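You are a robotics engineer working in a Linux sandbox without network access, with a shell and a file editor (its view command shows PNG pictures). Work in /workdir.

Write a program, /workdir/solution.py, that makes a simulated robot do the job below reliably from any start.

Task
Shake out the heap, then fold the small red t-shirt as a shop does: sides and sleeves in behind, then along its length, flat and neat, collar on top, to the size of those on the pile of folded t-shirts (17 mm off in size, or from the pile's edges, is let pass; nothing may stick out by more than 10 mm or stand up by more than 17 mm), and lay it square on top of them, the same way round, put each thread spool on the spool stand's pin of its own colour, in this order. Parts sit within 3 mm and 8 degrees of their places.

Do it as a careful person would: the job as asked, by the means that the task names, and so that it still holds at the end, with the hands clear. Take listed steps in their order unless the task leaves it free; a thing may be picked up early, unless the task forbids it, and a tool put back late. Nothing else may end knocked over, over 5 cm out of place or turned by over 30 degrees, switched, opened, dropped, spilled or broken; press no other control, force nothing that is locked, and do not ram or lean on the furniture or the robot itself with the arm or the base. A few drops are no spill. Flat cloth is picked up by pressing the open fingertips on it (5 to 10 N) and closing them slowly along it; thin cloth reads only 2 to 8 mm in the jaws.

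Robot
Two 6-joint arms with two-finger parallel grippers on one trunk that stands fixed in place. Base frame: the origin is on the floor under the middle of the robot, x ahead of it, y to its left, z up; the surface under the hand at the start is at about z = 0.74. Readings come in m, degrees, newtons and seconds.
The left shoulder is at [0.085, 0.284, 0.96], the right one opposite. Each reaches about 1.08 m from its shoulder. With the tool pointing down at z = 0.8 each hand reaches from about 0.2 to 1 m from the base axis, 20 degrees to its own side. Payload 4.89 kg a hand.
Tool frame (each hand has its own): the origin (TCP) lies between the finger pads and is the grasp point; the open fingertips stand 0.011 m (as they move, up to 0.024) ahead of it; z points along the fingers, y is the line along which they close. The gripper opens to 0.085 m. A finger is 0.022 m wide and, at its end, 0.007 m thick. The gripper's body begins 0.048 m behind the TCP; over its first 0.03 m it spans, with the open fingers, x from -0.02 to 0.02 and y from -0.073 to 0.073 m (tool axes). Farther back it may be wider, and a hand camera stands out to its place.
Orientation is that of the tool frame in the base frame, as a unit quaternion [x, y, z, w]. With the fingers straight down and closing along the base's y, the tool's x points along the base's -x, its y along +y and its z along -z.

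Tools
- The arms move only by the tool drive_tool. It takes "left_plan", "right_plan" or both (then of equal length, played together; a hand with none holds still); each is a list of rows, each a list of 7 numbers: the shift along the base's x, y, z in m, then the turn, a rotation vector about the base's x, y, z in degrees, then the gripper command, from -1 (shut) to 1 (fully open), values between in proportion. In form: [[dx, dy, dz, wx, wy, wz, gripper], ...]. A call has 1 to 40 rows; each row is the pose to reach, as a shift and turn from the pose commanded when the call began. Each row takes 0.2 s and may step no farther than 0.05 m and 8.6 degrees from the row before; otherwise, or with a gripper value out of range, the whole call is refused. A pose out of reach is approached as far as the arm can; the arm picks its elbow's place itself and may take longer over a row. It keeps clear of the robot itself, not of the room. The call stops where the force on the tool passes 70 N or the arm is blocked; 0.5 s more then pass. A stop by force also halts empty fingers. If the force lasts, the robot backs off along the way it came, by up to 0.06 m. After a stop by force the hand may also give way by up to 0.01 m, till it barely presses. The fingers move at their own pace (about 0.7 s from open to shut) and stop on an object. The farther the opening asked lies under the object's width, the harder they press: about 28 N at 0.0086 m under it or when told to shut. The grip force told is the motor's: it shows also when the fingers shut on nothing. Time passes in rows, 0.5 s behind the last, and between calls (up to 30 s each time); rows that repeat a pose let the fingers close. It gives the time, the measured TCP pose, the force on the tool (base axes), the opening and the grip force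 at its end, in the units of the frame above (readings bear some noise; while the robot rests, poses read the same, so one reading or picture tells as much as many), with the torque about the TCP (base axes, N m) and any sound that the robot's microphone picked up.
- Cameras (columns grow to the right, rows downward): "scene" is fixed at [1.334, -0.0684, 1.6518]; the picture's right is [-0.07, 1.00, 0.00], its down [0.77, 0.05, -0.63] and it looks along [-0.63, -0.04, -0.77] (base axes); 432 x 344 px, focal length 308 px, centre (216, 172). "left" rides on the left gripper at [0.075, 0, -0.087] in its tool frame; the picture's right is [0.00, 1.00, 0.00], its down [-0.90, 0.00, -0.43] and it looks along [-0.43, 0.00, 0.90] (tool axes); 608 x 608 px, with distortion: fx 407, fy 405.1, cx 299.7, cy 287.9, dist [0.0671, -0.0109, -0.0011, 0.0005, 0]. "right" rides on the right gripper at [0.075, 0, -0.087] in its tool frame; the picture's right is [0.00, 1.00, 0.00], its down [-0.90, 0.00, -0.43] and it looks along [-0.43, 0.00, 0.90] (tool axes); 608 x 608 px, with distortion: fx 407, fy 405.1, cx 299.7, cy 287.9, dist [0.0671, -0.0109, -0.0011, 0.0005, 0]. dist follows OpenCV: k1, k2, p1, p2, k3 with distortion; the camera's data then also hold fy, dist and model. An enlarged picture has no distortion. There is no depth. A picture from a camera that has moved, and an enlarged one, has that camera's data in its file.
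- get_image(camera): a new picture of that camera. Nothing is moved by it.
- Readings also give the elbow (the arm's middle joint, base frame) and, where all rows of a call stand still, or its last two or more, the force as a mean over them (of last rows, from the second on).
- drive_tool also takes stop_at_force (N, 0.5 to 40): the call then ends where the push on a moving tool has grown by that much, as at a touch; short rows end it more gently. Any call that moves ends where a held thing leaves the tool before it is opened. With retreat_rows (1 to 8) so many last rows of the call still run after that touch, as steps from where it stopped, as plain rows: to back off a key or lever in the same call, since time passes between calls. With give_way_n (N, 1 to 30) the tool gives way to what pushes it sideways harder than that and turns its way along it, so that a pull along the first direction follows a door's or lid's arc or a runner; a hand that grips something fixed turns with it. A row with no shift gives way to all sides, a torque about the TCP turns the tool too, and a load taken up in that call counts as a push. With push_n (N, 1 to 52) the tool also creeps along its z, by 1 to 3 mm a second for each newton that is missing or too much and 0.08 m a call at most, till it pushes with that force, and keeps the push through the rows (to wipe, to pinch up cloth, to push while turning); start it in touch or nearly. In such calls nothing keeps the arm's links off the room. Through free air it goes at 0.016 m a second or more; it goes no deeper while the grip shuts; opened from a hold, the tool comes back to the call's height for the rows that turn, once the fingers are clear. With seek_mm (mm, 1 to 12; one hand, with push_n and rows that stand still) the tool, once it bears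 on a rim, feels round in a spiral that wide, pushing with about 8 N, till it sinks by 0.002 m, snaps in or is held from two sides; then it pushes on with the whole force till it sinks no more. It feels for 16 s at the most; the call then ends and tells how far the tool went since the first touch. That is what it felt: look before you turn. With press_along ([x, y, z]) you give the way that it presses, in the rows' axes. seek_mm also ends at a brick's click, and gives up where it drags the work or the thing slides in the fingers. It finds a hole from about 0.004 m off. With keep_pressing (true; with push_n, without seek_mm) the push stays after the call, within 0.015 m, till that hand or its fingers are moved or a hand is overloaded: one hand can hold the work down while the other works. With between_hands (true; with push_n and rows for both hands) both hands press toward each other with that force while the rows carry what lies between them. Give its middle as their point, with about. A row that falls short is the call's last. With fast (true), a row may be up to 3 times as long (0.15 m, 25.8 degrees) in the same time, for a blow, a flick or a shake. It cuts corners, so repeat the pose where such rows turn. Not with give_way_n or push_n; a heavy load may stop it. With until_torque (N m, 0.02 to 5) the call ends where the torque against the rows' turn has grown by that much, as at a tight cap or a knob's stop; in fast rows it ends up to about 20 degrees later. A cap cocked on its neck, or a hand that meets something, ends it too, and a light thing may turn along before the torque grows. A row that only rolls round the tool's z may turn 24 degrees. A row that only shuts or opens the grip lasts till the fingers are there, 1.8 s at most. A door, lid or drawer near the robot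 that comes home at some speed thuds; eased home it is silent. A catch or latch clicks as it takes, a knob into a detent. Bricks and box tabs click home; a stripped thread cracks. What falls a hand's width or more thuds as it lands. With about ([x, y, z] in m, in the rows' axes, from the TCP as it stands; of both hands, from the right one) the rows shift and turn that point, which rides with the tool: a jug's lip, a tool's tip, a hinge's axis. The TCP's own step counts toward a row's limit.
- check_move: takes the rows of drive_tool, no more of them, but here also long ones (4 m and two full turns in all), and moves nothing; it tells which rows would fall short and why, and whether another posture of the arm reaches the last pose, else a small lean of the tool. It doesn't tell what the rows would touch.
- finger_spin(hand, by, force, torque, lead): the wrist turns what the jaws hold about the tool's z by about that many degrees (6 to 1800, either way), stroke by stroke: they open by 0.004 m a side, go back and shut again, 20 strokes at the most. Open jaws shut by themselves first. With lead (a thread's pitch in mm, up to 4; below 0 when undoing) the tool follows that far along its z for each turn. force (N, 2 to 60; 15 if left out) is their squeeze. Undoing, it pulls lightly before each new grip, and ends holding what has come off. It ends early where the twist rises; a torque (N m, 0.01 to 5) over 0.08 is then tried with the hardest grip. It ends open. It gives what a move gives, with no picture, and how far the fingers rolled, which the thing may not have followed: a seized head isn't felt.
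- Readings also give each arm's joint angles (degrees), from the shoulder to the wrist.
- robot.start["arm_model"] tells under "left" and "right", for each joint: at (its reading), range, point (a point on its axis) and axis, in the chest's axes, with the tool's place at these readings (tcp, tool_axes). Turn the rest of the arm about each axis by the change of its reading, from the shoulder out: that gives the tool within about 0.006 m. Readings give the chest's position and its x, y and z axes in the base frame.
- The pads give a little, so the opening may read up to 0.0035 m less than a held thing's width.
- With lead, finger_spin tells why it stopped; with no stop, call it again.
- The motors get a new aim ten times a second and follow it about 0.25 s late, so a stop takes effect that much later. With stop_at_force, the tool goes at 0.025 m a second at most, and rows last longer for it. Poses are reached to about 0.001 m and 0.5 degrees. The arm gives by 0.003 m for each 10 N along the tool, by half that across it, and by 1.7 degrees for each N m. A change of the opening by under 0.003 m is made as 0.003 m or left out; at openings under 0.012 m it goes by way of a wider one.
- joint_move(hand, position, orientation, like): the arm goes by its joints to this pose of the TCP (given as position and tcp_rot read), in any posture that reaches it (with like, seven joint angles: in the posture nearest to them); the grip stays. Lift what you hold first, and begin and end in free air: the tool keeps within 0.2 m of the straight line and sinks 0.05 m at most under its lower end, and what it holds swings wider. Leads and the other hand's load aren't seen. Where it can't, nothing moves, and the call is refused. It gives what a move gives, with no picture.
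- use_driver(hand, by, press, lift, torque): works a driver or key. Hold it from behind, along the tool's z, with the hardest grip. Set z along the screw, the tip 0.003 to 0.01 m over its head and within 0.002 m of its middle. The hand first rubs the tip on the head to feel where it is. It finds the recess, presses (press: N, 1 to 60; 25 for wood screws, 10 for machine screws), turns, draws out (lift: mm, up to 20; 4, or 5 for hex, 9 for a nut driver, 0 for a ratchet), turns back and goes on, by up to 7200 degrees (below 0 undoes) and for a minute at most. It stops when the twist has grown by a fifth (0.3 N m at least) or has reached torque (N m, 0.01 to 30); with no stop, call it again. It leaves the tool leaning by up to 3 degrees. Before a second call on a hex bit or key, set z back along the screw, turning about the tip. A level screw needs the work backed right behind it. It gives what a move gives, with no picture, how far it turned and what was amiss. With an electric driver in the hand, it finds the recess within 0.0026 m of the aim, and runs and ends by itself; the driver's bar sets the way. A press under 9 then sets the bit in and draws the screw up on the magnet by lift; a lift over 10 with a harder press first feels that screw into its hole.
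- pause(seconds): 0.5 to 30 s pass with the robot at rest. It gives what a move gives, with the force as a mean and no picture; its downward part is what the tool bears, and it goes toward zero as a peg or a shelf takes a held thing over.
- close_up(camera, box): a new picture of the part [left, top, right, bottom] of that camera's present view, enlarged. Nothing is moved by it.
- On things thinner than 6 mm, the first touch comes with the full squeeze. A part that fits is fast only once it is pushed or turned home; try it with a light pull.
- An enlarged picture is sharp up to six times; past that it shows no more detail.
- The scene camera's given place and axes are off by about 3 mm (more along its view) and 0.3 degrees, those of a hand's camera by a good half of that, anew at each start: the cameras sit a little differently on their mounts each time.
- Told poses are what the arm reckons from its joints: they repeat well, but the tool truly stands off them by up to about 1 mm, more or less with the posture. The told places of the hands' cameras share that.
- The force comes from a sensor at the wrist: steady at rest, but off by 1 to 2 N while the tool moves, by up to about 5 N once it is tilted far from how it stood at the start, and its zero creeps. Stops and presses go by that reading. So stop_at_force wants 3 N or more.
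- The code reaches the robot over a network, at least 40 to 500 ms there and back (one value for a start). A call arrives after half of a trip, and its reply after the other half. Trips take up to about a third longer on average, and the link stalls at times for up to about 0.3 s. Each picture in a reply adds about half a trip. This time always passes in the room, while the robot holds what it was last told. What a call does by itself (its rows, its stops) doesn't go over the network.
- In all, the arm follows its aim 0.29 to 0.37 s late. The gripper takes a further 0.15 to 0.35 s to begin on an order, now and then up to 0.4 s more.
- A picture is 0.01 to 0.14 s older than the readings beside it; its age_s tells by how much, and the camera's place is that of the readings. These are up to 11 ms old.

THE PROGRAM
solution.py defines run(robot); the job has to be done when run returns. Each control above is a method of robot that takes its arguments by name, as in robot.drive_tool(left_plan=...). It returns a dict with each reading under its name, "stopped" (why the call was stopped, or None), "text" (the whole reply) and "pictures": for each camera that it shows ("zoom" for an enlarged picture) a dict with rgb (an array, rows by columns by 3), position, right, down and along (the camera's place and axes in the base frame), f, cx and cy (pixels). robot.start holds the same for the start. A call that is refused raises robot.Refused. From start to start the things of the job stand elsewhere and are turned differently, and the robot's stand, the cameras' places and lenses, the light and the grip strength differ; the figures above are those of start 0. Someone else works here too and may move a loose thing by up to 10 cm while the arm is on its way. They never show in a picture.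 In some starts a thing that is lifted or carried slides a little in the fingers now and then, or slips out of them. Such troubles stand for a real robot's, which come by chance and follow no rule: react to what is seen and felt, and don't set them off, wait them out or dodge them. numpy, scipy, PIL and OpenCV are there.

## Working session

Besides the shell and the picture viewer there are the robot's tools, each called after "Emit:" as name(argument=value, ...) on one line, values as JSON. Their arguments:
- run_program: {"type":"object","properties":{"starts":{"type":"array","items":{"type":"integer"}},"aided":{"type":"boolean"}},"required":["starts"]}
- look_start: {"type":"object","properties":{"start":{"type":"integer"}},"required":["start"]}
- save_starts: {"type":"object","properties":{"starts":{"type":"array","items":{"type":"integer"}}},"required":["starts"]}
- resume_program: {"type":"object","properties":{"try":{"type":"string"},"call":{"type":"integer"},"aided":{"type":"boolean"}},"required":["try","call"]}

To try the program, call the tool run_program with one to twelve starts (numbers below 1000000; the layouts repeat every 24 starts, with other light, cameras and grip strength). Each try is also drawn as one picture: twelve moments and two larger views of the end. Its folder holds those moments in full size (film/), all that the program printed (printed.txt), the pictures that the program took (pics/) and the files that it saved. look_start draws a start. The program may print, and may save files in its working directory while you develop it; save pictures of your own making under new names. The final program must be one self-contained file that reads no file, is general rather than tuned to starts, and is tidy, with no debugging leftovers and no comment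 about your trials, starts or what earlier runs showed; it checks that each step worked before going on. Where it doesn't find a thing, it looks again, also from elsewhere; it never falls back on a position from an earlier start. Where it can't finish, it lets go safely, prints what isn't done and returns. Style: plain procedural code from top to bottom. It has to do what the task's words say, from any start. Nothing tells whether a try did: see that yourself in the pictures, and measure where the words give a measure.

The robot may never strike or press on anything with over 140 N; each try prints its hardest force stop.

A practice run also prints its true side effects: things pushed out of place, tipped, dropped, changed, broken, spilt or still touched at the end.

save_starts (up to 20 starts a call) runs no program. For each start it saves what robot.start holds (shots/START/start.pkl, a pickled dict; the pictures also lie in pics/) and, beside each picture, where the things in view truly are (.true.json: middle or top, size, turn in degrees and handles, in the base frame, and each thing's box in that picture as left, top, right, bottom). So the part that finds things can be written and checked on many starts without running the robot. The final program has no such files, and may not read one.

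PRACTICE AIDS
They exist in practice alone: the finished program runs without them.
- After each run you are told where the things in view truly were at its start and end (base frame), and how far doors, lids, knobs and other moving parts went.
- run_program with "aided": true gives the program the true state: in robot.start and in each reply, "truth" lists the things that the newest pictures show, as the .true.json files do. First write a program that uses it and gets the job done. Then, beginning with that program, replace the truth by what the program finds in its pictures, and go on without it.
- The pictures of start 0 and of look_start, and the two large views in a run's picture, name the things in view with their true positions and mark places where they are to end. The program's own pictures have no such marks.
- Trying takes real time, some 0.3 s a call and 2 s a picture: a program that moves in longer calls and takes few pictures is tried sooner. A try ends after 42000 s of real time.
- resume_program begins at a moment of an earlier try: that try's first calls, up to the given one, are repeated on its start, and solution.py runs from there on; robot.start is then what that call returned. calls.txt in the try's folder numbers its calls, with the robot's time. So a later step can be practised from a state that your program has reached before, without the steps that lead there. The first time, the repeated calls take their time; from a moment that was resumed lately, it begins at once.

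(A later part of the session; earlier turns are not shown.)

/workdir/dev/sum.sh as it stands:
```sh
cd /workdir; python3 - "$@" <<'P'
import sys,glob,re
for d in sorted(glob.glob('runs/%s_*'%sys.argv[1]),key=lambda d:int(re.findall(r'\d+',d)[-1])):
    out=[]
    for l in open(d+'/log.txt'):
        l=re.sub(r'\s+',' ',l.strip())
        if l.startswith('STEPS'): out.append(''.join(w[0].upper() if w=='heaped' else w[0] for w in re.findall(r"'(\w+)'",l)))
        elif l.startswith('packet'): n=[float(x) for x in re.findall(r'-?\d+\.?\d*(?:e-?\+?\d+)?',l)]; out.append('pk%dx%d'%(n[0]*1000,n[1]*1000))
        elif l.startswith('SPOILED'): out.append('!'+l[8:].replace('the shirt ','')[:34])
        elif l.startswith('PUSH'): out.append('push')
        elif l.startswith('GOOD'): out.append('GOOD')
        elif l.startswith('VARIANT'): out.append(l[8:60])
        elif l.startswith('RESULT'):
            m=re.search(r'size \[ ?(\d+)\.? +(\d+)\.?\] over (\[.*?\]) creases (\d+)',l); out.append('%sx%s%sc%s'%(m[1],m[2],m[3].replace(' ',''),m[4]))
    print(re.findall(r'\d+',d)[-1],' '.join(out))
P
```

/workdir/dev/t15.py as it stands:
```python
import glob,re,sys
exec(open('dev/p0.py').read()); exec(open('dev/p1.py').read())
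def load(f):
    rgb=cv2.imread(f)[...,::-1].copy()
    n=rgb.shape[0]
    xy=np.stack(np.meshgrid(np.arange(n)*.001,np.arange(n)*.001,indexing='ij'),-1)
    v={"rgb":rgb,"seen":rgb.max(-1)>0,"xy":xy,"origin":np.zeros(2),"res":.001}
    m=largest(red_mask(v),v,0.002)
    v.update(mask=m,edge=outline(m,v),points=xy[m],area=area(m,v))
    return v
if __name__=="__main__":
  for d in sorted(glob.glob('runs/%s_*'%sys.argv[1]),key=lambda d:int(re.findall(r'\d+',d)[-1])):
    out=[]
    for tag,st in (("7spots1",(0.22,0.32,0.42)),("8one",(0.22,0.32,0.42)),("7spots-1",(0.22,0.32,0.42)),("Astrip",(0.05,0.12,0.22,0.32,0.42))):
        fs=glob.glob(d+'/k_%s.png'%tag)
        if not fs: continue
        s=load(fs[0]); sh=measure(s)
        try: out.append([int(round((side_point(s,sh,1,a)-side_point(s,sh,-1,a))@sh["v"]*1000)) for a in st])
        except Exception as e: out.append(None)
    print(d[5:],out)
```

Emit:
run_program(starts=[75,70,59,61,55,68,72,52,54,57,69,62], aided=true)

```text
start 75: the program ran to its end; ended at 199 s after 78 calls; force stops 0; side effects: none; picture: runs/025_start75/film.png
truly, at the start (base frame, m): small red t-shirt middle [1.033, -0.452, 0.772], its own corners (two of the hem, then the upper outer ends) [[0.956, -0.433, 0.741], [1.027, -0.447, 0.741], [1.051, -0.561, 0.741], [1.003, -0.362, 0.741]], the middle of its top edge [1.106, -0.498, 0.745], 20% lying open; red thread spool middle [0.618, 0.34, 0.767], turned 90.0 degrees; orange thread spool middle [0.7, 0.211, 0.758], turned -24.0 degrees; yellow thread spool middle [0.687, 0.417, 0.767], turned -72.0 degrees; green thread spool middle [0.578, 0.25, 0.758], turned -122.0 degrees; blue thread spool middle [0.618, 0.396, 0.767], turned 90.0 degrees; purple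 thread spool middle [0.727, 0.396, 0.767], turned 90.0 degrees; black thread spool middle [0.673, 0.34, 0.767], turned 90.0 degrees; grey sewing board middle [0.755, 0.34, 0.744], turned -90.0 degrees; folded t-shirt middle [0.771, -0.403, 0.771], turned -81.0 degrees; folded t-shirt middle [0.782, -0.391, 0.75], turned -83.0 degrees; spool stand middle [0.847, 0.34, 0.77], turned -90.0 degrees
truly, at the end (base frame, m): small red t-shirt middle [0.776, -0.059, 0.746], its own corners (two of the hem, then the upper outer ends) [[1.004, 0.003, 0.765], [0.969, -0.222, 0.747], [0.634, -0.268, 0.748], [0.747, 0.03, 0.776]], the middle of its top edge [0.583, -0.02, 0.742], 79% lying open; red thread spool middle [0.618, 0.34, 0.767], turned 90.0 degrees; orange thread spool middle [0.689, 0.206, 0.758], turned -15.0 degrees; yellow thread spool middle [0.687, 0.417, 0.767], turned -72.0 degrees; green thread spool middle [0.578, 0.25, 0.758], turned -122.0 degrees; blue thread spool middle [0.618, 0.396, 0.767], turned 90.0 degrees; purple thread spool middle [0.727, 0.396, 0.767], turned 90.0 degrees; black thread spool middle [0.673, 0.34, 0.767], turned 90.0 degrees; grey sewing board middle [0.755, 0.34, 0.744], turned -90.0 degrees
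Not done: the red shirt folded on the pile, the spools on their pins (a side of the shirt is folded badly).

start 70: the program ran to its end; ended at 266 s after 105 calls; force stops 0; side effects: none; picture: runs/025_start70/film.png
truly, at the start (base frame, m): small red t-shirt middle [0.971, -0.36, 0.772], its own corners (two of the hem, then the upper outer ends) [[0.894, -0.343, 0.741], [0.966, -0.355, 0.741], [0.992, -0.468, 0.741], [0.94, -0.271, 0.741]], the middle of its top edge [1.046, -0.404, 0.745], 21% lying open; red thread spool middle [0.518, 0.34, 0.767], turned 90.0 degrees; orange thread spool middle [0.648, 0.301, 0.767], turned -137.0 degrees; yellow thread spool middle [0.57, 0.415, 0.767], turned 15.0 degrees; green thread spool middle [0.533, 0.271, 0.767], turned 170.0 degrees; blue thread spool middle [0.482, 0.442, 0.752], turned 39.0 degrees; purple thread spool middle [0.631, 0.423, 0.767], turned -158.0 degrees; black thread spool middle [0.598, 0.336, 0.767], turned -125.0 degrees; grey sewing board middle [0.655, 0.34, 0.744], turned -90.0 degrees; folded t-shirt middle [0.585, -0.403, 0.771], turned -85.0 degrees; folded t-shirt middle [0.597, -0.395, 0.75], turned -87.0 degrees; spool stand middle [0.747, 0.34, 0.77], turned -90.0 degrees
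truly, at the end (base frame, m): small red t-shirt middle [0.575, -0.406, 0.794], its own corners (two of the hem, then the upper outer ends) [[0.664, -0.359, 0.79], [0.669, -0.398, 0.791], [0.594, -0.35, 0.791], [0.619, -0.456, 0.802]], the middle of its top edge [0.684, -0.4, 0.786], 26% lying open; red thread spool middle [0.518, 0.34, 0.767], turned 90.0 degrees; orange thread spool middle [0.648, 0.301, 0.767], turned -137.0 degrees; yellow thread spool middle [0.57, 0.415, 0.767], turned 15.0 degrees; green thread spool middle [0.533, 0.271, 0.767], turned 170.0 degrees; blue thread spool middle [0.482, 0.442, 0.752], turned 39.0 degrees; purple thread spool middle [0.631, 0.423, 0.767], turned -158.0 degrees; black thread spool middle [0.598, 0.336, 0.767], turned -125.0 degrees; folded t-shirt middle [0.585, -0.403, 0.771], turned -85.0 degrees; grey sewing board middle [0.655, 0.34, 0.744], turned -90.0 degrees; folded t-shirt middle [0.597, -0.395, 0.75], turned -87.0 degrees; spool stand middle [0.747, 0.34, 0.77], turned -90.0 degrees
Done.

start 59: the program ran to its end; ended at 293 s after 109 calls; force stops 0; side effects: none; picture: runs/025_start59/film.png
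truly, at the start (base frame, m): small red t-shirt middle [1.0, -0.393, 0.772], its own corners (two of the hem, then the upper outer ends) [[0.926, -0.42, 0.741], [0.993, -0.392, 0.741], [1.076, -0.474, 0.741], [0.926, -0.335, 0.741]], the middle of its top edge [1.087, -0.391, 0.745], 21% lying open; red thread spool middle [0.568, 0.34, 0.767], turned 90.0 degrees; orange thread spool middle [0.657, 0.226, 0.752], turned -178.0 degrees; yellow thread spool middle [0.623, 0.396, 0.767], turned 90.0 degrees; green thread spool middle [0.568, 0.284, 0.767], turned 90.0 degrees; blue thread spool middle [0.545, 0.388, 0.767], turned 173.0 degrees; purple thread spool middle [0.681, 0.412, 0.767], turned 26.0 degrees; black thread spool middle [0.623, 0.34, 0.767], turned 90.0 degrees; grey sewing board middle [0.705, 0.34, 0.744], turned -90.0 degrees; spool stand middle [0.797, 0.34, 0.77], turned -90.0 degrees
truly, at the end (base frame, m): small red t-shirt middle [0.641, -0.41, 0.794], its own corners (two of the hem, then the upper outer ends) [[0.724, -0.395, 0.792], [0.723, -0.417, 0.787], [0.683, -0.349, 0.792], [0.686, -0.467, 0.799]], the middle of its top edge [0.762, -0.418, 0.782], 27% lying open; red thread spool middle [0.568, 0.34, 0.767], turned 90.0 degrees; orange thread spool middle [0.657, 0.226, 0.752], turned -178.0 degrees; yellow thread spool middle [0.623, 0.396, 0.767], turned 90.0 degrees; green thread spool middle [0.568, 0.284, 0.767], turned 90.0 degrees; blue thread spool middle [0.545, 0.388, 0.767], turned 173.0 degrees; purple thread spool middle [0.681, 0.412, 0.767], turned 26.0 degrees; black thread spool middle [0.623, 0.34, 0.767], turned 90.0 degrees; folded t-shirt middle [0.648, -0.404, 0.771], turned -90.0 degrees; grey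 sewing board middle [0.705, 0.34, 0.744], turned -90.0 degrees; folded t-shirt middle [0.659, -0.408, 0.75], turned -95.0 degrees
Done.

start 61: the program ran to its end; ended at 260 s after 105 calls; force stops 0; side effects: none; picture: runs/025_start61/film.png
truly, at the start (base frame, m): small red t-shirt middle [0.929, -0.277, 0.772], its own corners (two of the hem, then the upper outer ends) [[0.851, -0.263, 0.741], [0.923, -0.272, 0.741], [0.954, -0.384, 0.741], [0.893, -0.189, 0.741]], the middle of its top edge [1.005, -0.318, 0.745], 21% lying open; red thread spool middle [0.528, 0.39, 0.767], turned 23.0 degrees; orange thread spool middle [0.627, 0.334, 0.767], turned 90.0 degrees; yellow thread spool middle [0.588, 0.466, 0.767], turned 94.0 degrees; green thread spool middle [0.518, 0.334, 0.767], turned 90.0 degrees; blue thread spool middle [0.456, 0.467, 0.752], turned 97.0 degrees; purple thread spool middle [0.627, 0.446, 0.767], turned 90.0 degrees; black thread spool middle [0.573, 0.39, 0.767], turned 90.0 degrees; grey sewing board middle [0.655, 0.39, 0.744], turned -90.0 degrees; spool stand middle [0.747, 0.39, 0.77], turned -90.0 degrees; folded t-shirt middle [0.654, -0.317, 0.771], turned -119.0 degrees; folded t-shirt middle [0.663, -0.314, 0.75], turned -122.0 degrees
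truly, at the end (base frame, m): small red t-shirt middle [0.647, -0.316, 0.794], its own corners (two of the hem, then the upper outer ends) [[0.76, -0.343, 0.786], [0.733, -0.366, 0.787], [0.708, -0.278, 0.793], [0.64, -0.348, 0.795]], the middle of its top edge [0.732, -0.385, 0.786], 26% lying open; red thread spool middle [0.528, 0.39, 0.767], turned 23.0 degrees; orange thread spool middle [0.627, 0.334, 0.767], turned 90.0 degrees; yellow thread spool middle [0.588, 0.466, 0.767], turned 94.0 degrees; green thread spool middle [0.518, 0.334, 0.767], turned 90.0 degrees; blue thread spool middle [0.456, 0.467, 0.752], turned 97.0 degrees; purple thread spool middle [0.627, 0.446, 0.767], turned 90.0 degrees; black thread spool middle [0.573, 0.39, 0.767], turned 90.0 degrees; grey sewing board middle [0.655, 0.39, 0.744], turned -90.0 degrees; folded t-shirt middle [0.654, -0.317, 0.771], turned -119.0 degrees; folded t-shirt middle [0.663, -0.314, 0.75], turned -122.0 degrees; spool stand middle [0.747, 0.39, 0.77], turned -90.0 degrees
Done.

start 55: the program ran to its end; ended at 302 s after 121 calls; force stops 0; side effects: none; picture: runs/025_start55/film.png
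truly, at the start (base frame, m): small red t-shirt middle [0.772, -0.478, 0.772], its own corners (two of the hem, then the upper outer ends) [[0.693, -0.472, 0.741], [0.766, -0.474, 0.741], [0.808, -0.582, 0.741], [0.728, -0.394, 0.741]], the middle of its top edge [0.853, -0.511, 0.745], 21% lying open; red thread spool middle [0.385, 0.273, 0.767], turned -91.0 degrees; orange thread spool middle [0.554, 0.161, 0.758], turned -13.0 degrees; yellow thread spool middle [0.423, 0.346, 0.767], turned 90.0 degrees; green thread spool middle [0.377, 0.17, 0.752], turned -173.0 degrees; blue thread spool middle [0.346, 0.346, 0.767], turned -45.0 degrees; purple thread spool middle [0.477, 0.405, 0.752], turned 3.0 degrees; black thread spool middle [0.439, 0.275, 0.767], turned 170.0 degrees; spool stand middle [0.597, 0.29, 0.77], turned -90.0 degrees; grey sewing board middle [0.505, 0.29, 0.744], turned -90.0 degrees
truly, at the end (base frame, m): small red t-shirt middle [0.446, -0.455, 0.794], its own corners (two of the hem, then the upper outer ends) [[0.528, -0.475, 0.785], [0.518, -0.503, 0.785], [0.504, -0.426, 0.795], [0.475, -0.525, 0.805]], the middle of its top edge [0.55, -0.506, 0.783], 28% lying open; red thread spool middle [0.385, 0.273, 0.767], turned -91.0 degrees; orange thread spool middle [0.554, 0.161, 0.758], turned -13.0 degrees; yellow thread spool middle [0.423, 0.346, 0.767], turned 90.0 degrees; green thread spool middle [0.377, 0.17, 0.752], turned -173.0 degrees; blue thread spool middle [0.346, 0.346, 0.767], turned -45.0 degrees; purple thread spool middle [0.477, 0.405, 0.752], turned 3.0 degrees; black thread spool middle [0.439, 0.275, 0.767], turned 170.0 degrees; grey sewing board middle [0.505, 0.29, 0.744], turned -90.0 degrees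; folded t-shirt middle [0.451, -0.449, 0.771], turned -110.0 degrees; spool stand middle [0.597, 0.29, 0.77], turned -90.0 degrees; folded t-shirt middle [0.463, -0.45, 0.75], turned -114.0 degrees
Done.

start 68: the program ran to its end; ended at 418 s after 145 calls; force stops 0; side effects: none; picture: runs/025_start68/film.png
truly, at the start (base frame, m): small red t-shirt middle [0.741, -0.751, 0.772], its own corners (two of the hem, then the upper outer ends) [[0.667, -0.779, 0.741], [0.734, -0.75, 0.741], [0.818, -0.831, 0.741], [0.666, -0.694, 0.741]], the middle of its top edge [0.828, -0.748, 0.745], 21% lying open; red thread spool middle [0.318, 0.04, 0.767], turned 90.0 degrees; orange thread spool middle [0.506, -0.071, 0.758], turned -130.0 degrees; yellow thread spool middle [0.373, 0.096, 0.767], turned 90.0 degrees; green thread spool middle [0.291, -0.012, 0.767], turned 158.0 degrees; blue thread spool middle [0.311, 0.109, 0.767], turned -151.0 degrees; purple thread spool middle [0.427, 0.096, 0.767], turned 90.0 degrees; black thread spool middle [0.407, 0.048, 0.767], turned -8.0 degrees; spool stand middle [0.547, 0.04, 0.77], turned -90.0 degrees; grey sewing board middle [0.455, 0.04, 0.744], turned -90.0 degrees; folded t-shirt middle [0.39, -0.686, 0.771], turned -76.0 degrees; folded t-shirt middle [0.4, -0.673, 0.75], turned -79.0 degrees
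truly, at the end (base frame, m): small red t-shirt middle [0.377, -0.687, 0.797], its own corners (two of the hem, then the upper outer ends) [[0.483, -0.614, 0.791], [0.447, -0.678, 0.801], [0.402, -0.661, 0.79], [0.394, -0.698, 0.812]], the middle of its top edge [0.485, -0.682, 0.783], 26% lying open; red thread spool middle [0.318, 0.04, 0.767], turned 90.0 degrees; orange thread spool middle [0.506, -0.071, 0.758], turned -130.0 degrees; yellow thread spool middle [0.373, 0.096, 0.767], turned 90.0 degrees; green thread spool middle [0.291, -0.012, 0.767], turned 158.0 degrees; blue thread spool middle [0.311, 0.109, 0.767], turned -151.0 degrees; purple thread spool middle [0.427, 0.096, 0.767], turned 90.0 degrees; black thread spool middle [0.407, 0.048, 0.767], turned -8.0 degrees; folded t-shirt middle [0.381, -0.684, 0.771], turned -74.0 degrees; folded t-shirt middle [0.399, -0.673, 0.75], turned -79.0 degrees; grey sewing board middle [0.455, 0.04, 0.744], turned -90.0 degrees; spool stand middle [0.547, 0.04, 0.77], turned -90.0 degrees
Done.

start 72: the program ran to its end; ended at 231 s after 91 calls; force stops 0; side effects: none; picture: runs/025_start72/film.png
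truly, at the start (base frame, m): small red t-shirt middle [0.994, -0.391, 0.772], its own corners (two of the hem, then the upper outer ends) [[0.917, -0.371, 0.741], [0.988, -0.386, 0.741], [1.011, -0.5, 0.741], [0.964, -0.301, 0.741]], the middle of its top edge [1.067, -0.438, 0.745], 21% lying open; red thread spool middle [0.55, 0.305, 0.767], turned 8.0 degrees; orange thread spool middle [0.67, 0.172, 0.752], turned 2.0 degrees; yellow thread spool middle [0.623, 0.346, 0.767], turned 90.0 degrees; green thread spool middle [0.582, 0.228, 0.767], turned 85.0 degrees; blue thread spool middle [0.568, 0.346, 0.767], turned 90.0 degrees; purple thread spool middle [0.677, 0.346, 0.767], turned 90.0 degrees; black thread spool middle [0.623, 0.29, 0.767], turned 90.0 degrees; grey sewing board middle [0.705, 0.29, 0.744], turned -90.0 degrees; spool stand middle [0.797, 0.29, 0.77], turned -90.0 degrees
truly, at the end (base frame, m): small red t-shirt middle [0.701, 0.022, 0.75], its own corners (two of the hem, then the upper outer ends) [[0.917, 0.06, 0.758], [0.922, 0.048, 0.766], [0.595, 0.061, 0.77], [0.612, -0.018, 0.754]], the middle of its top edge [0.506, -0.001, 0.742], 44% lying open; red thread spool middle [0.55, 0.305, 0.767], turned 8.0 degrees; orange thread spool middle [0.67, 0.172, 0.752], turned 2.0 degrees; yellow thread spool middle [0.623, 0.346, 0.767], turned 90.0 degrees; green thread spool middle [0.582, 0.228, 0.767], turned 85.0 degrees; blue thread spool middle [0.568, 0.346, 0.767], turned 90.0 degrees; purple thread spool middle [0.677, 0.346, 0.767], turned 90.0 degrees; black thread spool middle [0.623, 0.29, 0.767], turned 90.0 degrees; folded t-shirt middle [0.664, -0.458, 0.771], turned -90.0 degrees; grey sewing board middle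 [0.705, 0.29, 0.744], turned -90.0 degrees; folded t-shirt middle [0.674, -0.455, 0.75], turned -92.0 degrees
Not done: the red shirt folded on the pile, the spools on their pins (a side of the shirt is folded badly).

start 52: the program ran to its end; ended at 296 s after 109 calls; force stops 0; side effects: none; picture: runs/025_start52/film.png
truly, at the start (base frame, m): small red t-shirt middle [0.877, -0.44, 0.772], its own corners (two of the hem, then the upper outer ends) [[0.798, -0.43, 0.741], [0.871, -0.436, 0.741], [0.907, -0.547, 0.741], [0.837, -0.354, 0.741]], the middle of its top edge [0.955, -0.478, 0.745], 21% lying open; red thread spool middle [0.449, 0.214, 0.767], turned 82.0 degrees; orange thread spool middle [0.523, 0.13, 0.758], turned 138.0 degrees; yellow thread spool middle [0.523, 0.361, 0.752], turned -173.0 degrees; green thread spool middle [0.448, 0.169, 0.767], turned 11.0 degrees; blue thread spool middle [0.489, 0.345, 0.752], turned 171.0 degrees; purple thread spool middle [0.577, 0.296, 0.767], turned 90.0 degrees; black thread spool middle [0.507, 0.205, 0.767], turned 9.0 degrees; spool stand middle [0.697, 0.24, 0.77], turned -90.0 degrees; grey sewing board middle [0.605, 0.24, 0.744], turned -90.0 degrees; folded t-shirt middle [0.559, -0.503, 0.771], turned -100.0 degrees; folded t-shirt middle [0.569, -0.506, 0.75], turned -102.0 degrees
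truly, at the end (base frame, m): small red t-shirt middle [0.549, -0.502, 0.795], its own corners (two of the hem, then the upper outer ends) [[0.634, -0.486, 0.787], [0.627, -0.501, 0.789], [0.583, -0.453, 0.791], [0.584, -0.569, 0.794]], the middle of its top edge [0.662, -0.53, 0.783], 27% lying open; red thread spool middle [0.449, 0.214, 0.767], turned 82.0 degrees; orange thread spool middle [0.523, 0.13, 0.758], turned 138.0 degrees; yellow thread spool middle [0.523, 0.361, 0.752], turned -173.0 degrees; green thread spool middle [0.448, 0.169, 0.767], turned 11.0 degrees; blue thread spool middle [0.489, 0.345, 0.752], turned 171.0 degrees; purple thread spool middle [0.577, 0.296, 0.767], turned 90.0 degrees; black thread spool middle [0.507, 0.205, 0.767], turned 9.0 degrees; grey sewing board middle [0.605, 0.24, 0.744], turned -90.0 degrees; folded t-shirt middle [0.559, -0.498, 0.771], turned -97.0 degrees; folded t-shirt middle [0.569, -0.506, 0.75], turned -102.0 degrees; spool stand middle [0.697, 0.24, 0.77], turned -90.0 degrees
Done.

start 54: the program ran to its end; ended at 307 s after 109 calls; force stops 0; side effects: none; picture: runs/025_start54/film.png
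truly, at the start (base frame, m): small red t-shirt middle [0.943, -0.498, 0.772], its own corners (two of the hem, then the upper outer ends) [[0.864, -0.504, 0.741], [0.936, -0.495, 0.741], [0.994, -0.596, 0.741], [0.887, -0.422, 0.741]], the middle of its top edge [1.027, -0.519, 0.745], 20% lying open; red thread spool middle [0.461, 0.192, 0.752], turned 87.0 degrees; orange thread spool middle [0.658, 0.131, 0.752], turned -173.0 degrees; yellow thread spool middle [0.573, 0.296, 0.767], turned 90.0 degrees; green thread spool middle [0.543, 0.167, 0.767], turned 170.0 degrees; blue thread spool middle [0.529, 0.257, 0.767], turned 103.0 degrees; purple thread spool middle [0.611, 0.311, 0.767], turned -93.0 degrees; black thread spool middle [0.573, 0.24, 0.767], turned 90.0 degrees; grey sewing board middle [0.655, 0.24, 0.744], turned -90.0 degrees; spool stand middle [0.747, 0.24, 0.77], turned -90.0 degrees; folded t-shirt middle [0.639, -0.466, 0.771], turned -96.0 degrees; folded t-shirt middle [0.649, -0.469, 0.75], turned -99.0 degrees
truly, at the end (base frame, m): small red t-shirt middle [0.624, -0.465, 0.795], its own corners (two of the hem, then the upper outer ends) [[0.683, -0.469, 0.787], [0.686, -0.491, 0.786], [0.657, -0.404, 0.796], [0.674, -0.521, 0.802]], the middle of its top edge [0.744, -0.473, 0.783], 27% lying open; red thread spool middle [0.461, 0.192, 0.752], turned 87.0 degrees; orange thread spool middle [0.658, 0.131, 0.752], turned -173.0 degrees; yellow thread spool middle [0.573, 0.296, 0.767], turned 90.0 degrees; green thread spool middle [0.543, 0.167, 0.767], turned 170.0 degrees; blue thread spool middle [0.529, 0.257, 0.767], turned 103.0 degrees; purple thread spool middle [0.611, 0.311, 0.767], turned -93.0 degrees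; black thread spool middle [0.573, 0.24, 0.767], turned 90.0 degrees; folded t-shirt middle [0.632, -0.467, 0.771], turned -94.0 degrees; grey sewing board middle [0.655, 0.24, 0.744], turned -90.0 degrees; folded t-shirt middle [0.648, -0.469, 0.75], turned -99.0 degrees; spool stand middle [0.747, 0.24, 0.77], turned -90.0 degrees
Done.

start 57: the program ran to its end; ended at 257 s after 105 calls; force stops 0; side effects: none; picture: runs/025_start57/film.png
truly, at the start (base frame, m): small red t-shirt middle [0.846, -0.639, 0.772], its own corners (two of the hem, then the upper outer ends) [[0.767, -0.635, 0.741], [0.84, -0.635, 0.741], [0.885, -0.742, 0.741], [0.8, -0.556, 0.741]], the middle of its top edge [0.927, -0.67, 0.745], 21% lying open; red thread spool middle [0.36, 0.137, 0.752], turned 94.0 degrees; orange thread spool middle [0.579, 0.014, 0.758], turned 126.0 degrees; yellow thread spool middle [0.473, 0.196, 0.767], turned 90.0 degrees; green thread spool middle [0.404, 0.089, 0.767], turned -138.0 degrees; blue thread spool middle [0.415, 0.224, 0.767], turned -48.0 degrees; purple thread spool middle [0.527, 0.196, 0.767], turned 90.0 degrees; black thread spool middle [0.484, 0.112, 0.767], turned -101.0 degrees; spool stand middle [0.647, 0.14, 0.77], turned -90.0 degrees; grey sewing board middle [0.555, 0.14, 0.744], turned -90.0 degrees; folded t-shirt middle [0.52, -0.608, 0.771], turned -66.0 degrees; folded t-shirt middle [0.528, -0.601, 0.75], turned -69.0 degrees
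truly, at the end (base frame, m): small red t-shirt middle [0.513, -0.612, 0.793], its own corners (two of the hem, then the upper outer ends) [[0.589, -0.567, 0.788], [0.593, -0.591, 0.786], [0.521, -0.54, 0.795], [0.577, -0.64, 0.804]], the middle of its top edge [0.621, -0.57, 0.783], 26% lying open; red thread spool middle [0.36, 0.137, 0.752], turned 94.0 degrees; orange thread spool middle [0.579, 0.014, 0.758], turned 126.0 degrees; yellow thread spool middle [0.473, 0.196, 0.767], turned 90.0 degrees; green thread spool middle [0.404, 0.089, 0.767], turned -138.0 degrees; blue thread spool middle [0.415, 0.224, 0.767], turned -48.0 degrees; purple thread spool middle [0.527, 0.196, 0.767], turned 90.0 degrees; black thread spool middle [0.484, 0.112, 0.767], turned -101.0 degrees; folded t-shirt middle [0.52, -0.608, 0.771], turned -66.0 degrees; grey sewing board middle [0.555, 0.14, 0.744], turned -90.0 degrees; folded t-shirt middle [0.528, -0.601, 0.75], turned -69.0 degrees; spool stand middle [0.647, 0.14, 0.77], turned -90.0 degrees
Done.

start 69: the program ran to its end; ended at 328 s after 123 calls; force stops 0; side effects: none; picture: runs/025_start69/film.png
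truly, at the start (base frame, m): small red t-shirt middle [0.98, -0.375, 0.772], its own corners (two of the hem, then the upper outer ends) [[0.904, -0.353, 0.741], [0.975, -0.37, 0.741], [0.994, -0.485, 0.741], [0.954, -0.284, 0.741]], the middle of its top edge [1.051, -0.425, 0.745], 20% lying open; red thread spool middle [0.518, 0.34, 0.767], turned 90.0 degrees; orange thread spool middle [0.645, 0.22, 0.758], turned 79.0 degrees; yellow thread spool middle [0.58, 0.451, 0.752], turned -175.0 degrees; green thread spool middle [0.512, 0.231, 0.752], turned -4.0 degrees; blue thread spool middle [0.492, 0.391, 0.767], turned -11.0 degrees; purple thread spool middle [0.625, 0.423, 0.767], turned -84.0 degrees; black thread spool middle [0.573, 0.34, 0.767], turned 90.0 degrees; grey sewing board middle [0.655, 0.34, 0.744], turned -90.0 degrees; spool stand middle [0.747, 0.34, 0.77], turned -90.0 degrees; folded t-shirt middle [0.602, -0.411, 0.771], turned -77.0 degrees
truly, at the end (base frame, m): small red t-shirt middle [0.59, -0.417, 0.794], its own corners (two of the hem, then the upper outer ends) [[0.669, -0.381, 0.786], [0.648, -0.4, 0.79], [0.617, -0.355, 0.796], [0.619, -0.432, 0.804]], the middle of its top edge [0.704, -0.394, 0.783], 27% lying open; red thread spool middle [0.518, 0.34, 0.767], turned 90.0 degrees; orange thread spool middle [0.645, 0.22, 0.758], turned 79.0 degrees; yellow thread spool middle [0.58, 0.451, 0.752], turned -175.0 degrees; green thread spool middle [0.512, 0.231, 0.752], turned -4.0 degrees; blue thread spool middle [0.492, 0.391, 0.767], turned -11.0 degrees; purple thread spool middle [0.625, 0.423, 0.767], turned -84.0 degrees; black thread spool middle [0.573, 0.34, 0.767], turned 90.0 degrees; folded t-shirt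 middle [0.595, -0.415, 0.771], turned -76.0 degrees; grey sewing board middle [0.655, 0.34, 0.744], turned -90.0 degrees; folded t-shirt middle [0.611, -0.4, 0.75], turned -79.0 degrees; spool stand middle [0.747, 0.34, 0.77], turned -90.0 degrees
Done.

start 62: the program ran to its end; ended at 358 s after 135 calls; force stops 0; side effects: none; picture: runs/025_start62/film.png
truly, at the start (base frame, m): small red t-shirt middle [0.919, -0.44, 0.772], its own corners (two of the hem, then the upper outer ends) [[0.841, -0.427, 0.741], [0.913, -0.435, 0.741], [0.946, -0.547, 0.741], [0.882, -0.353, 0.741]], the middle of its top edge [0.996, -0.48, 0.745], 20% lying open; red thread spool middle [0.468, 0.29, 0.767], turned 90.0 degrees; orange thread spool middle [0.639, 0.177, 0.758], turned -144.0 degrees; yellow thread spool middle [0.514, 0.373, 0.767], turned -163.0 degrees; green thread spool middle [0.476, 0.175, 0.752], turned 2.0 degrees; blue thread spool middle [0.465, 0.372, 0.767], turned -82.0 degrees; purple thread spool middle [0.577, 0.346, 0.767], turned 90.0 degrees; black thread spool middle [0.523, 0.29, 0.767], turned 90.0 degrees; grey sewing board middle [0.605, 0.29, 0.744], turned -90.0 degrees; spool stand middle [0.697, 0.29, 0.77], turned -90.0 degrees; folded t-shirt middle [0.546, -0.468, 0.771], turned -83.0 degrees; folded t-shirt middle [0.557, -0.458, 0.75], turned -85.0 degrees
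truly, at the end (base frame, m): small red t-shirt middle [0.537, -0.47, 0.795], its own corners (two of the hem, then the upper outer ends) [[0.633, -0.424, 0.786], [0.641, -0.46, 0.787], [0.573, -0.404, 0.801], [0.566, -0.492, 0.794]], the middle of its top edge [0.649, -0.464, 0.787], 26% lying open; red thread spool middle [0.468, 0.29, 0.767], turned 90.0 degrees; orange thread spool middle [0.639, 0.177, 0.758], turned -144.0 degrees; yellow thread spool middle [0.514, 0.373, 0.767], turned -163.0 degrees; green thread spool middle [0.476, 0.175, 0.752], turned 2.0 degrees; blue thread spool middle [0.465, 0.372, 0.767], turned -82.0 degrees; purple thread spool middle [0.577, 0.346, 0.767], turned 90.0 degrees; black thread spool middle [0.523, 0.29, 0.767], turned 90.0 degrees; folded t-shirt middle [0.546, -0.468, 0.771], turned -83.0 degrees; grey sewing board middle [0.605, 0.29, 0.744], turned -90.0 degrees; folded t-shirt middle [0.557, -0.458, 0.75], turned -85.0 degrees; spool stand middle [0.697, 0.29, 0.77], turned -90.0 degrees
Done.
```

```bash
cd /workdir; sh dev/sum.sh 025; python3 dev/t15.py 025; grep "short by" runs/025_start75/log.txt; wc -l dev/p*.py
```

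```text
52 Hdhlf pk220x176 230x173[4,8,-7,7]c0 230x176[8,6,-9,9]c0 push 230x175[6,6,-6,2]c0
54 Hdhlf pk220x176 233x174[10,3,-3,-3]c0 236x173[16,2,-3,-3]c0 push 231x174[4,9,-3,-1]c0
55 Hdhlf pk223x184 230x187[10,3,-7,14]c0 234x187[13,3,-7,14]c0 push 233x186[11,3,-5,11]c0 push 234x186[11,3,-5,11]c0 push 232x186[7,6,-5,11]c0 push 232x187[7,6,-5,11]c0
57 Hdhlf pk219x172 231x171[8,4,-9,0]c0 233x173[10,3,-6,-1]c0
59 Hdhlf pk217x172 237x177[10,7,-7,8]c0 238x178[11,6,-8,8]c0 push 238x176[12,7,-4,2]c0
61 Hdhlf pk230x175 226x177[3,5,-6,4]c9 230x179[6,5,-5,5]c9
62 Hdhlfflff pk222x171 228x178[4,6,-8,5]c0 224x178[5,3,-8,6]c0
68 Hdhlflfff pk221x179 224x183[10,-3,-6,11]c5 222x182[10,-6,-5,9]c3 push 220x182[1,-1,-5,9]c14 push 220x180[0,-2,-2,3]c23
69 Hdhlfff pk218x177 232x177[11,4,-5,3]c0 235x179[14,4,-4,5]c0 push 234x180[6,11,-5,5]c0
70 Hdhlf pk215x176 223x175[3,4,-2,0]c0 224x177[4,4,-3,2]c0
72 Hdhlff !a side of is folded badly
75 Hdhhlf !a side of is folded badly
025_start52 [[322, 321, 319], [247, 246, 236], [252, 248, 244], [174, 168, 164, 158, 150]]
025_start54 [[327, 328, 328], [242, 241, 237], [249, 246, 239], [175, 167, 162, 154, 142]]
025_start55 [[327, 328, 325], [246, 247, 238], [252, 250, 244], [182, 176, 169, 162, 150]]
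025_start57 [[325, 326, 328], [247, 244, 238], [251, 250, 242], [175, 173, 168, 161, 148]]
025_start59 [[322, 324, 324], [247, 246, 242], [257, 258, 254], [172, 168, 160, 160, 152]]
025_start61 [[325, 325, 324], [247, 245, 239], [253, 250, 244], [176, 172, 170, 165, 157]]
025_start62 [[325, 322, 325], [244, 243, 241], [249, 246, 242], [170, 166, 163, 156, 151]]
025_start68 [[311, 323, 297], [241, 248, 217], [246, 249, 224], [179, 175, 159, 144, 140]]
025_start69 [[323, 327, 325], [243, 245, 242], [249, 251, 247], [171, 176, 168, 161, 151]]
025_start70 [[320, 320, 318], [243, 241, 235], [250, 248, 243], [171, 174, 171, 164, 155]]
025_start72 [[322, 323, 322], [244, 243, 240], [250, 249, 244]]
025_start75 [[322, 318, 294]]
#60 drive_tool t=146.1 real=4 rows=12 l[0.9192, 0.2524, 0.9995] w=0.0852 F=[0.6, 0.1, 0.2] r[0.7165, 0.1952, 0.8446] w=0.0283 F=[-0.3, 0.3, -0.6] left hand out of reach, approached as far as the arm can: row 12 (row 12: joint 3 at its end (1 is at the shoulder); short by 0.006 m and 0.0 degrees)
#70 drive_tool t=181.7 real=79 rows=9 l[0.9622, 0.0189, 0.8294] w=0.0019 F=[1.2, 1.0, -0.3] r[0.6871, 0.0316, 0.8869] w=0.0032 F=[-1.0, -0.4, -1.3] left hand out of reach, approached as far as the arm can: row 5 (row 5: the arm would meet the other arm; short by 0.014 m and 2.0 degrees)
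  274 dev/p0.py
  190 dev/p1.py
  546 dev/p2.py
  127 dev/p3.py
  219 dev/p4.py
   27 dev/p5.py
 1383 total
```

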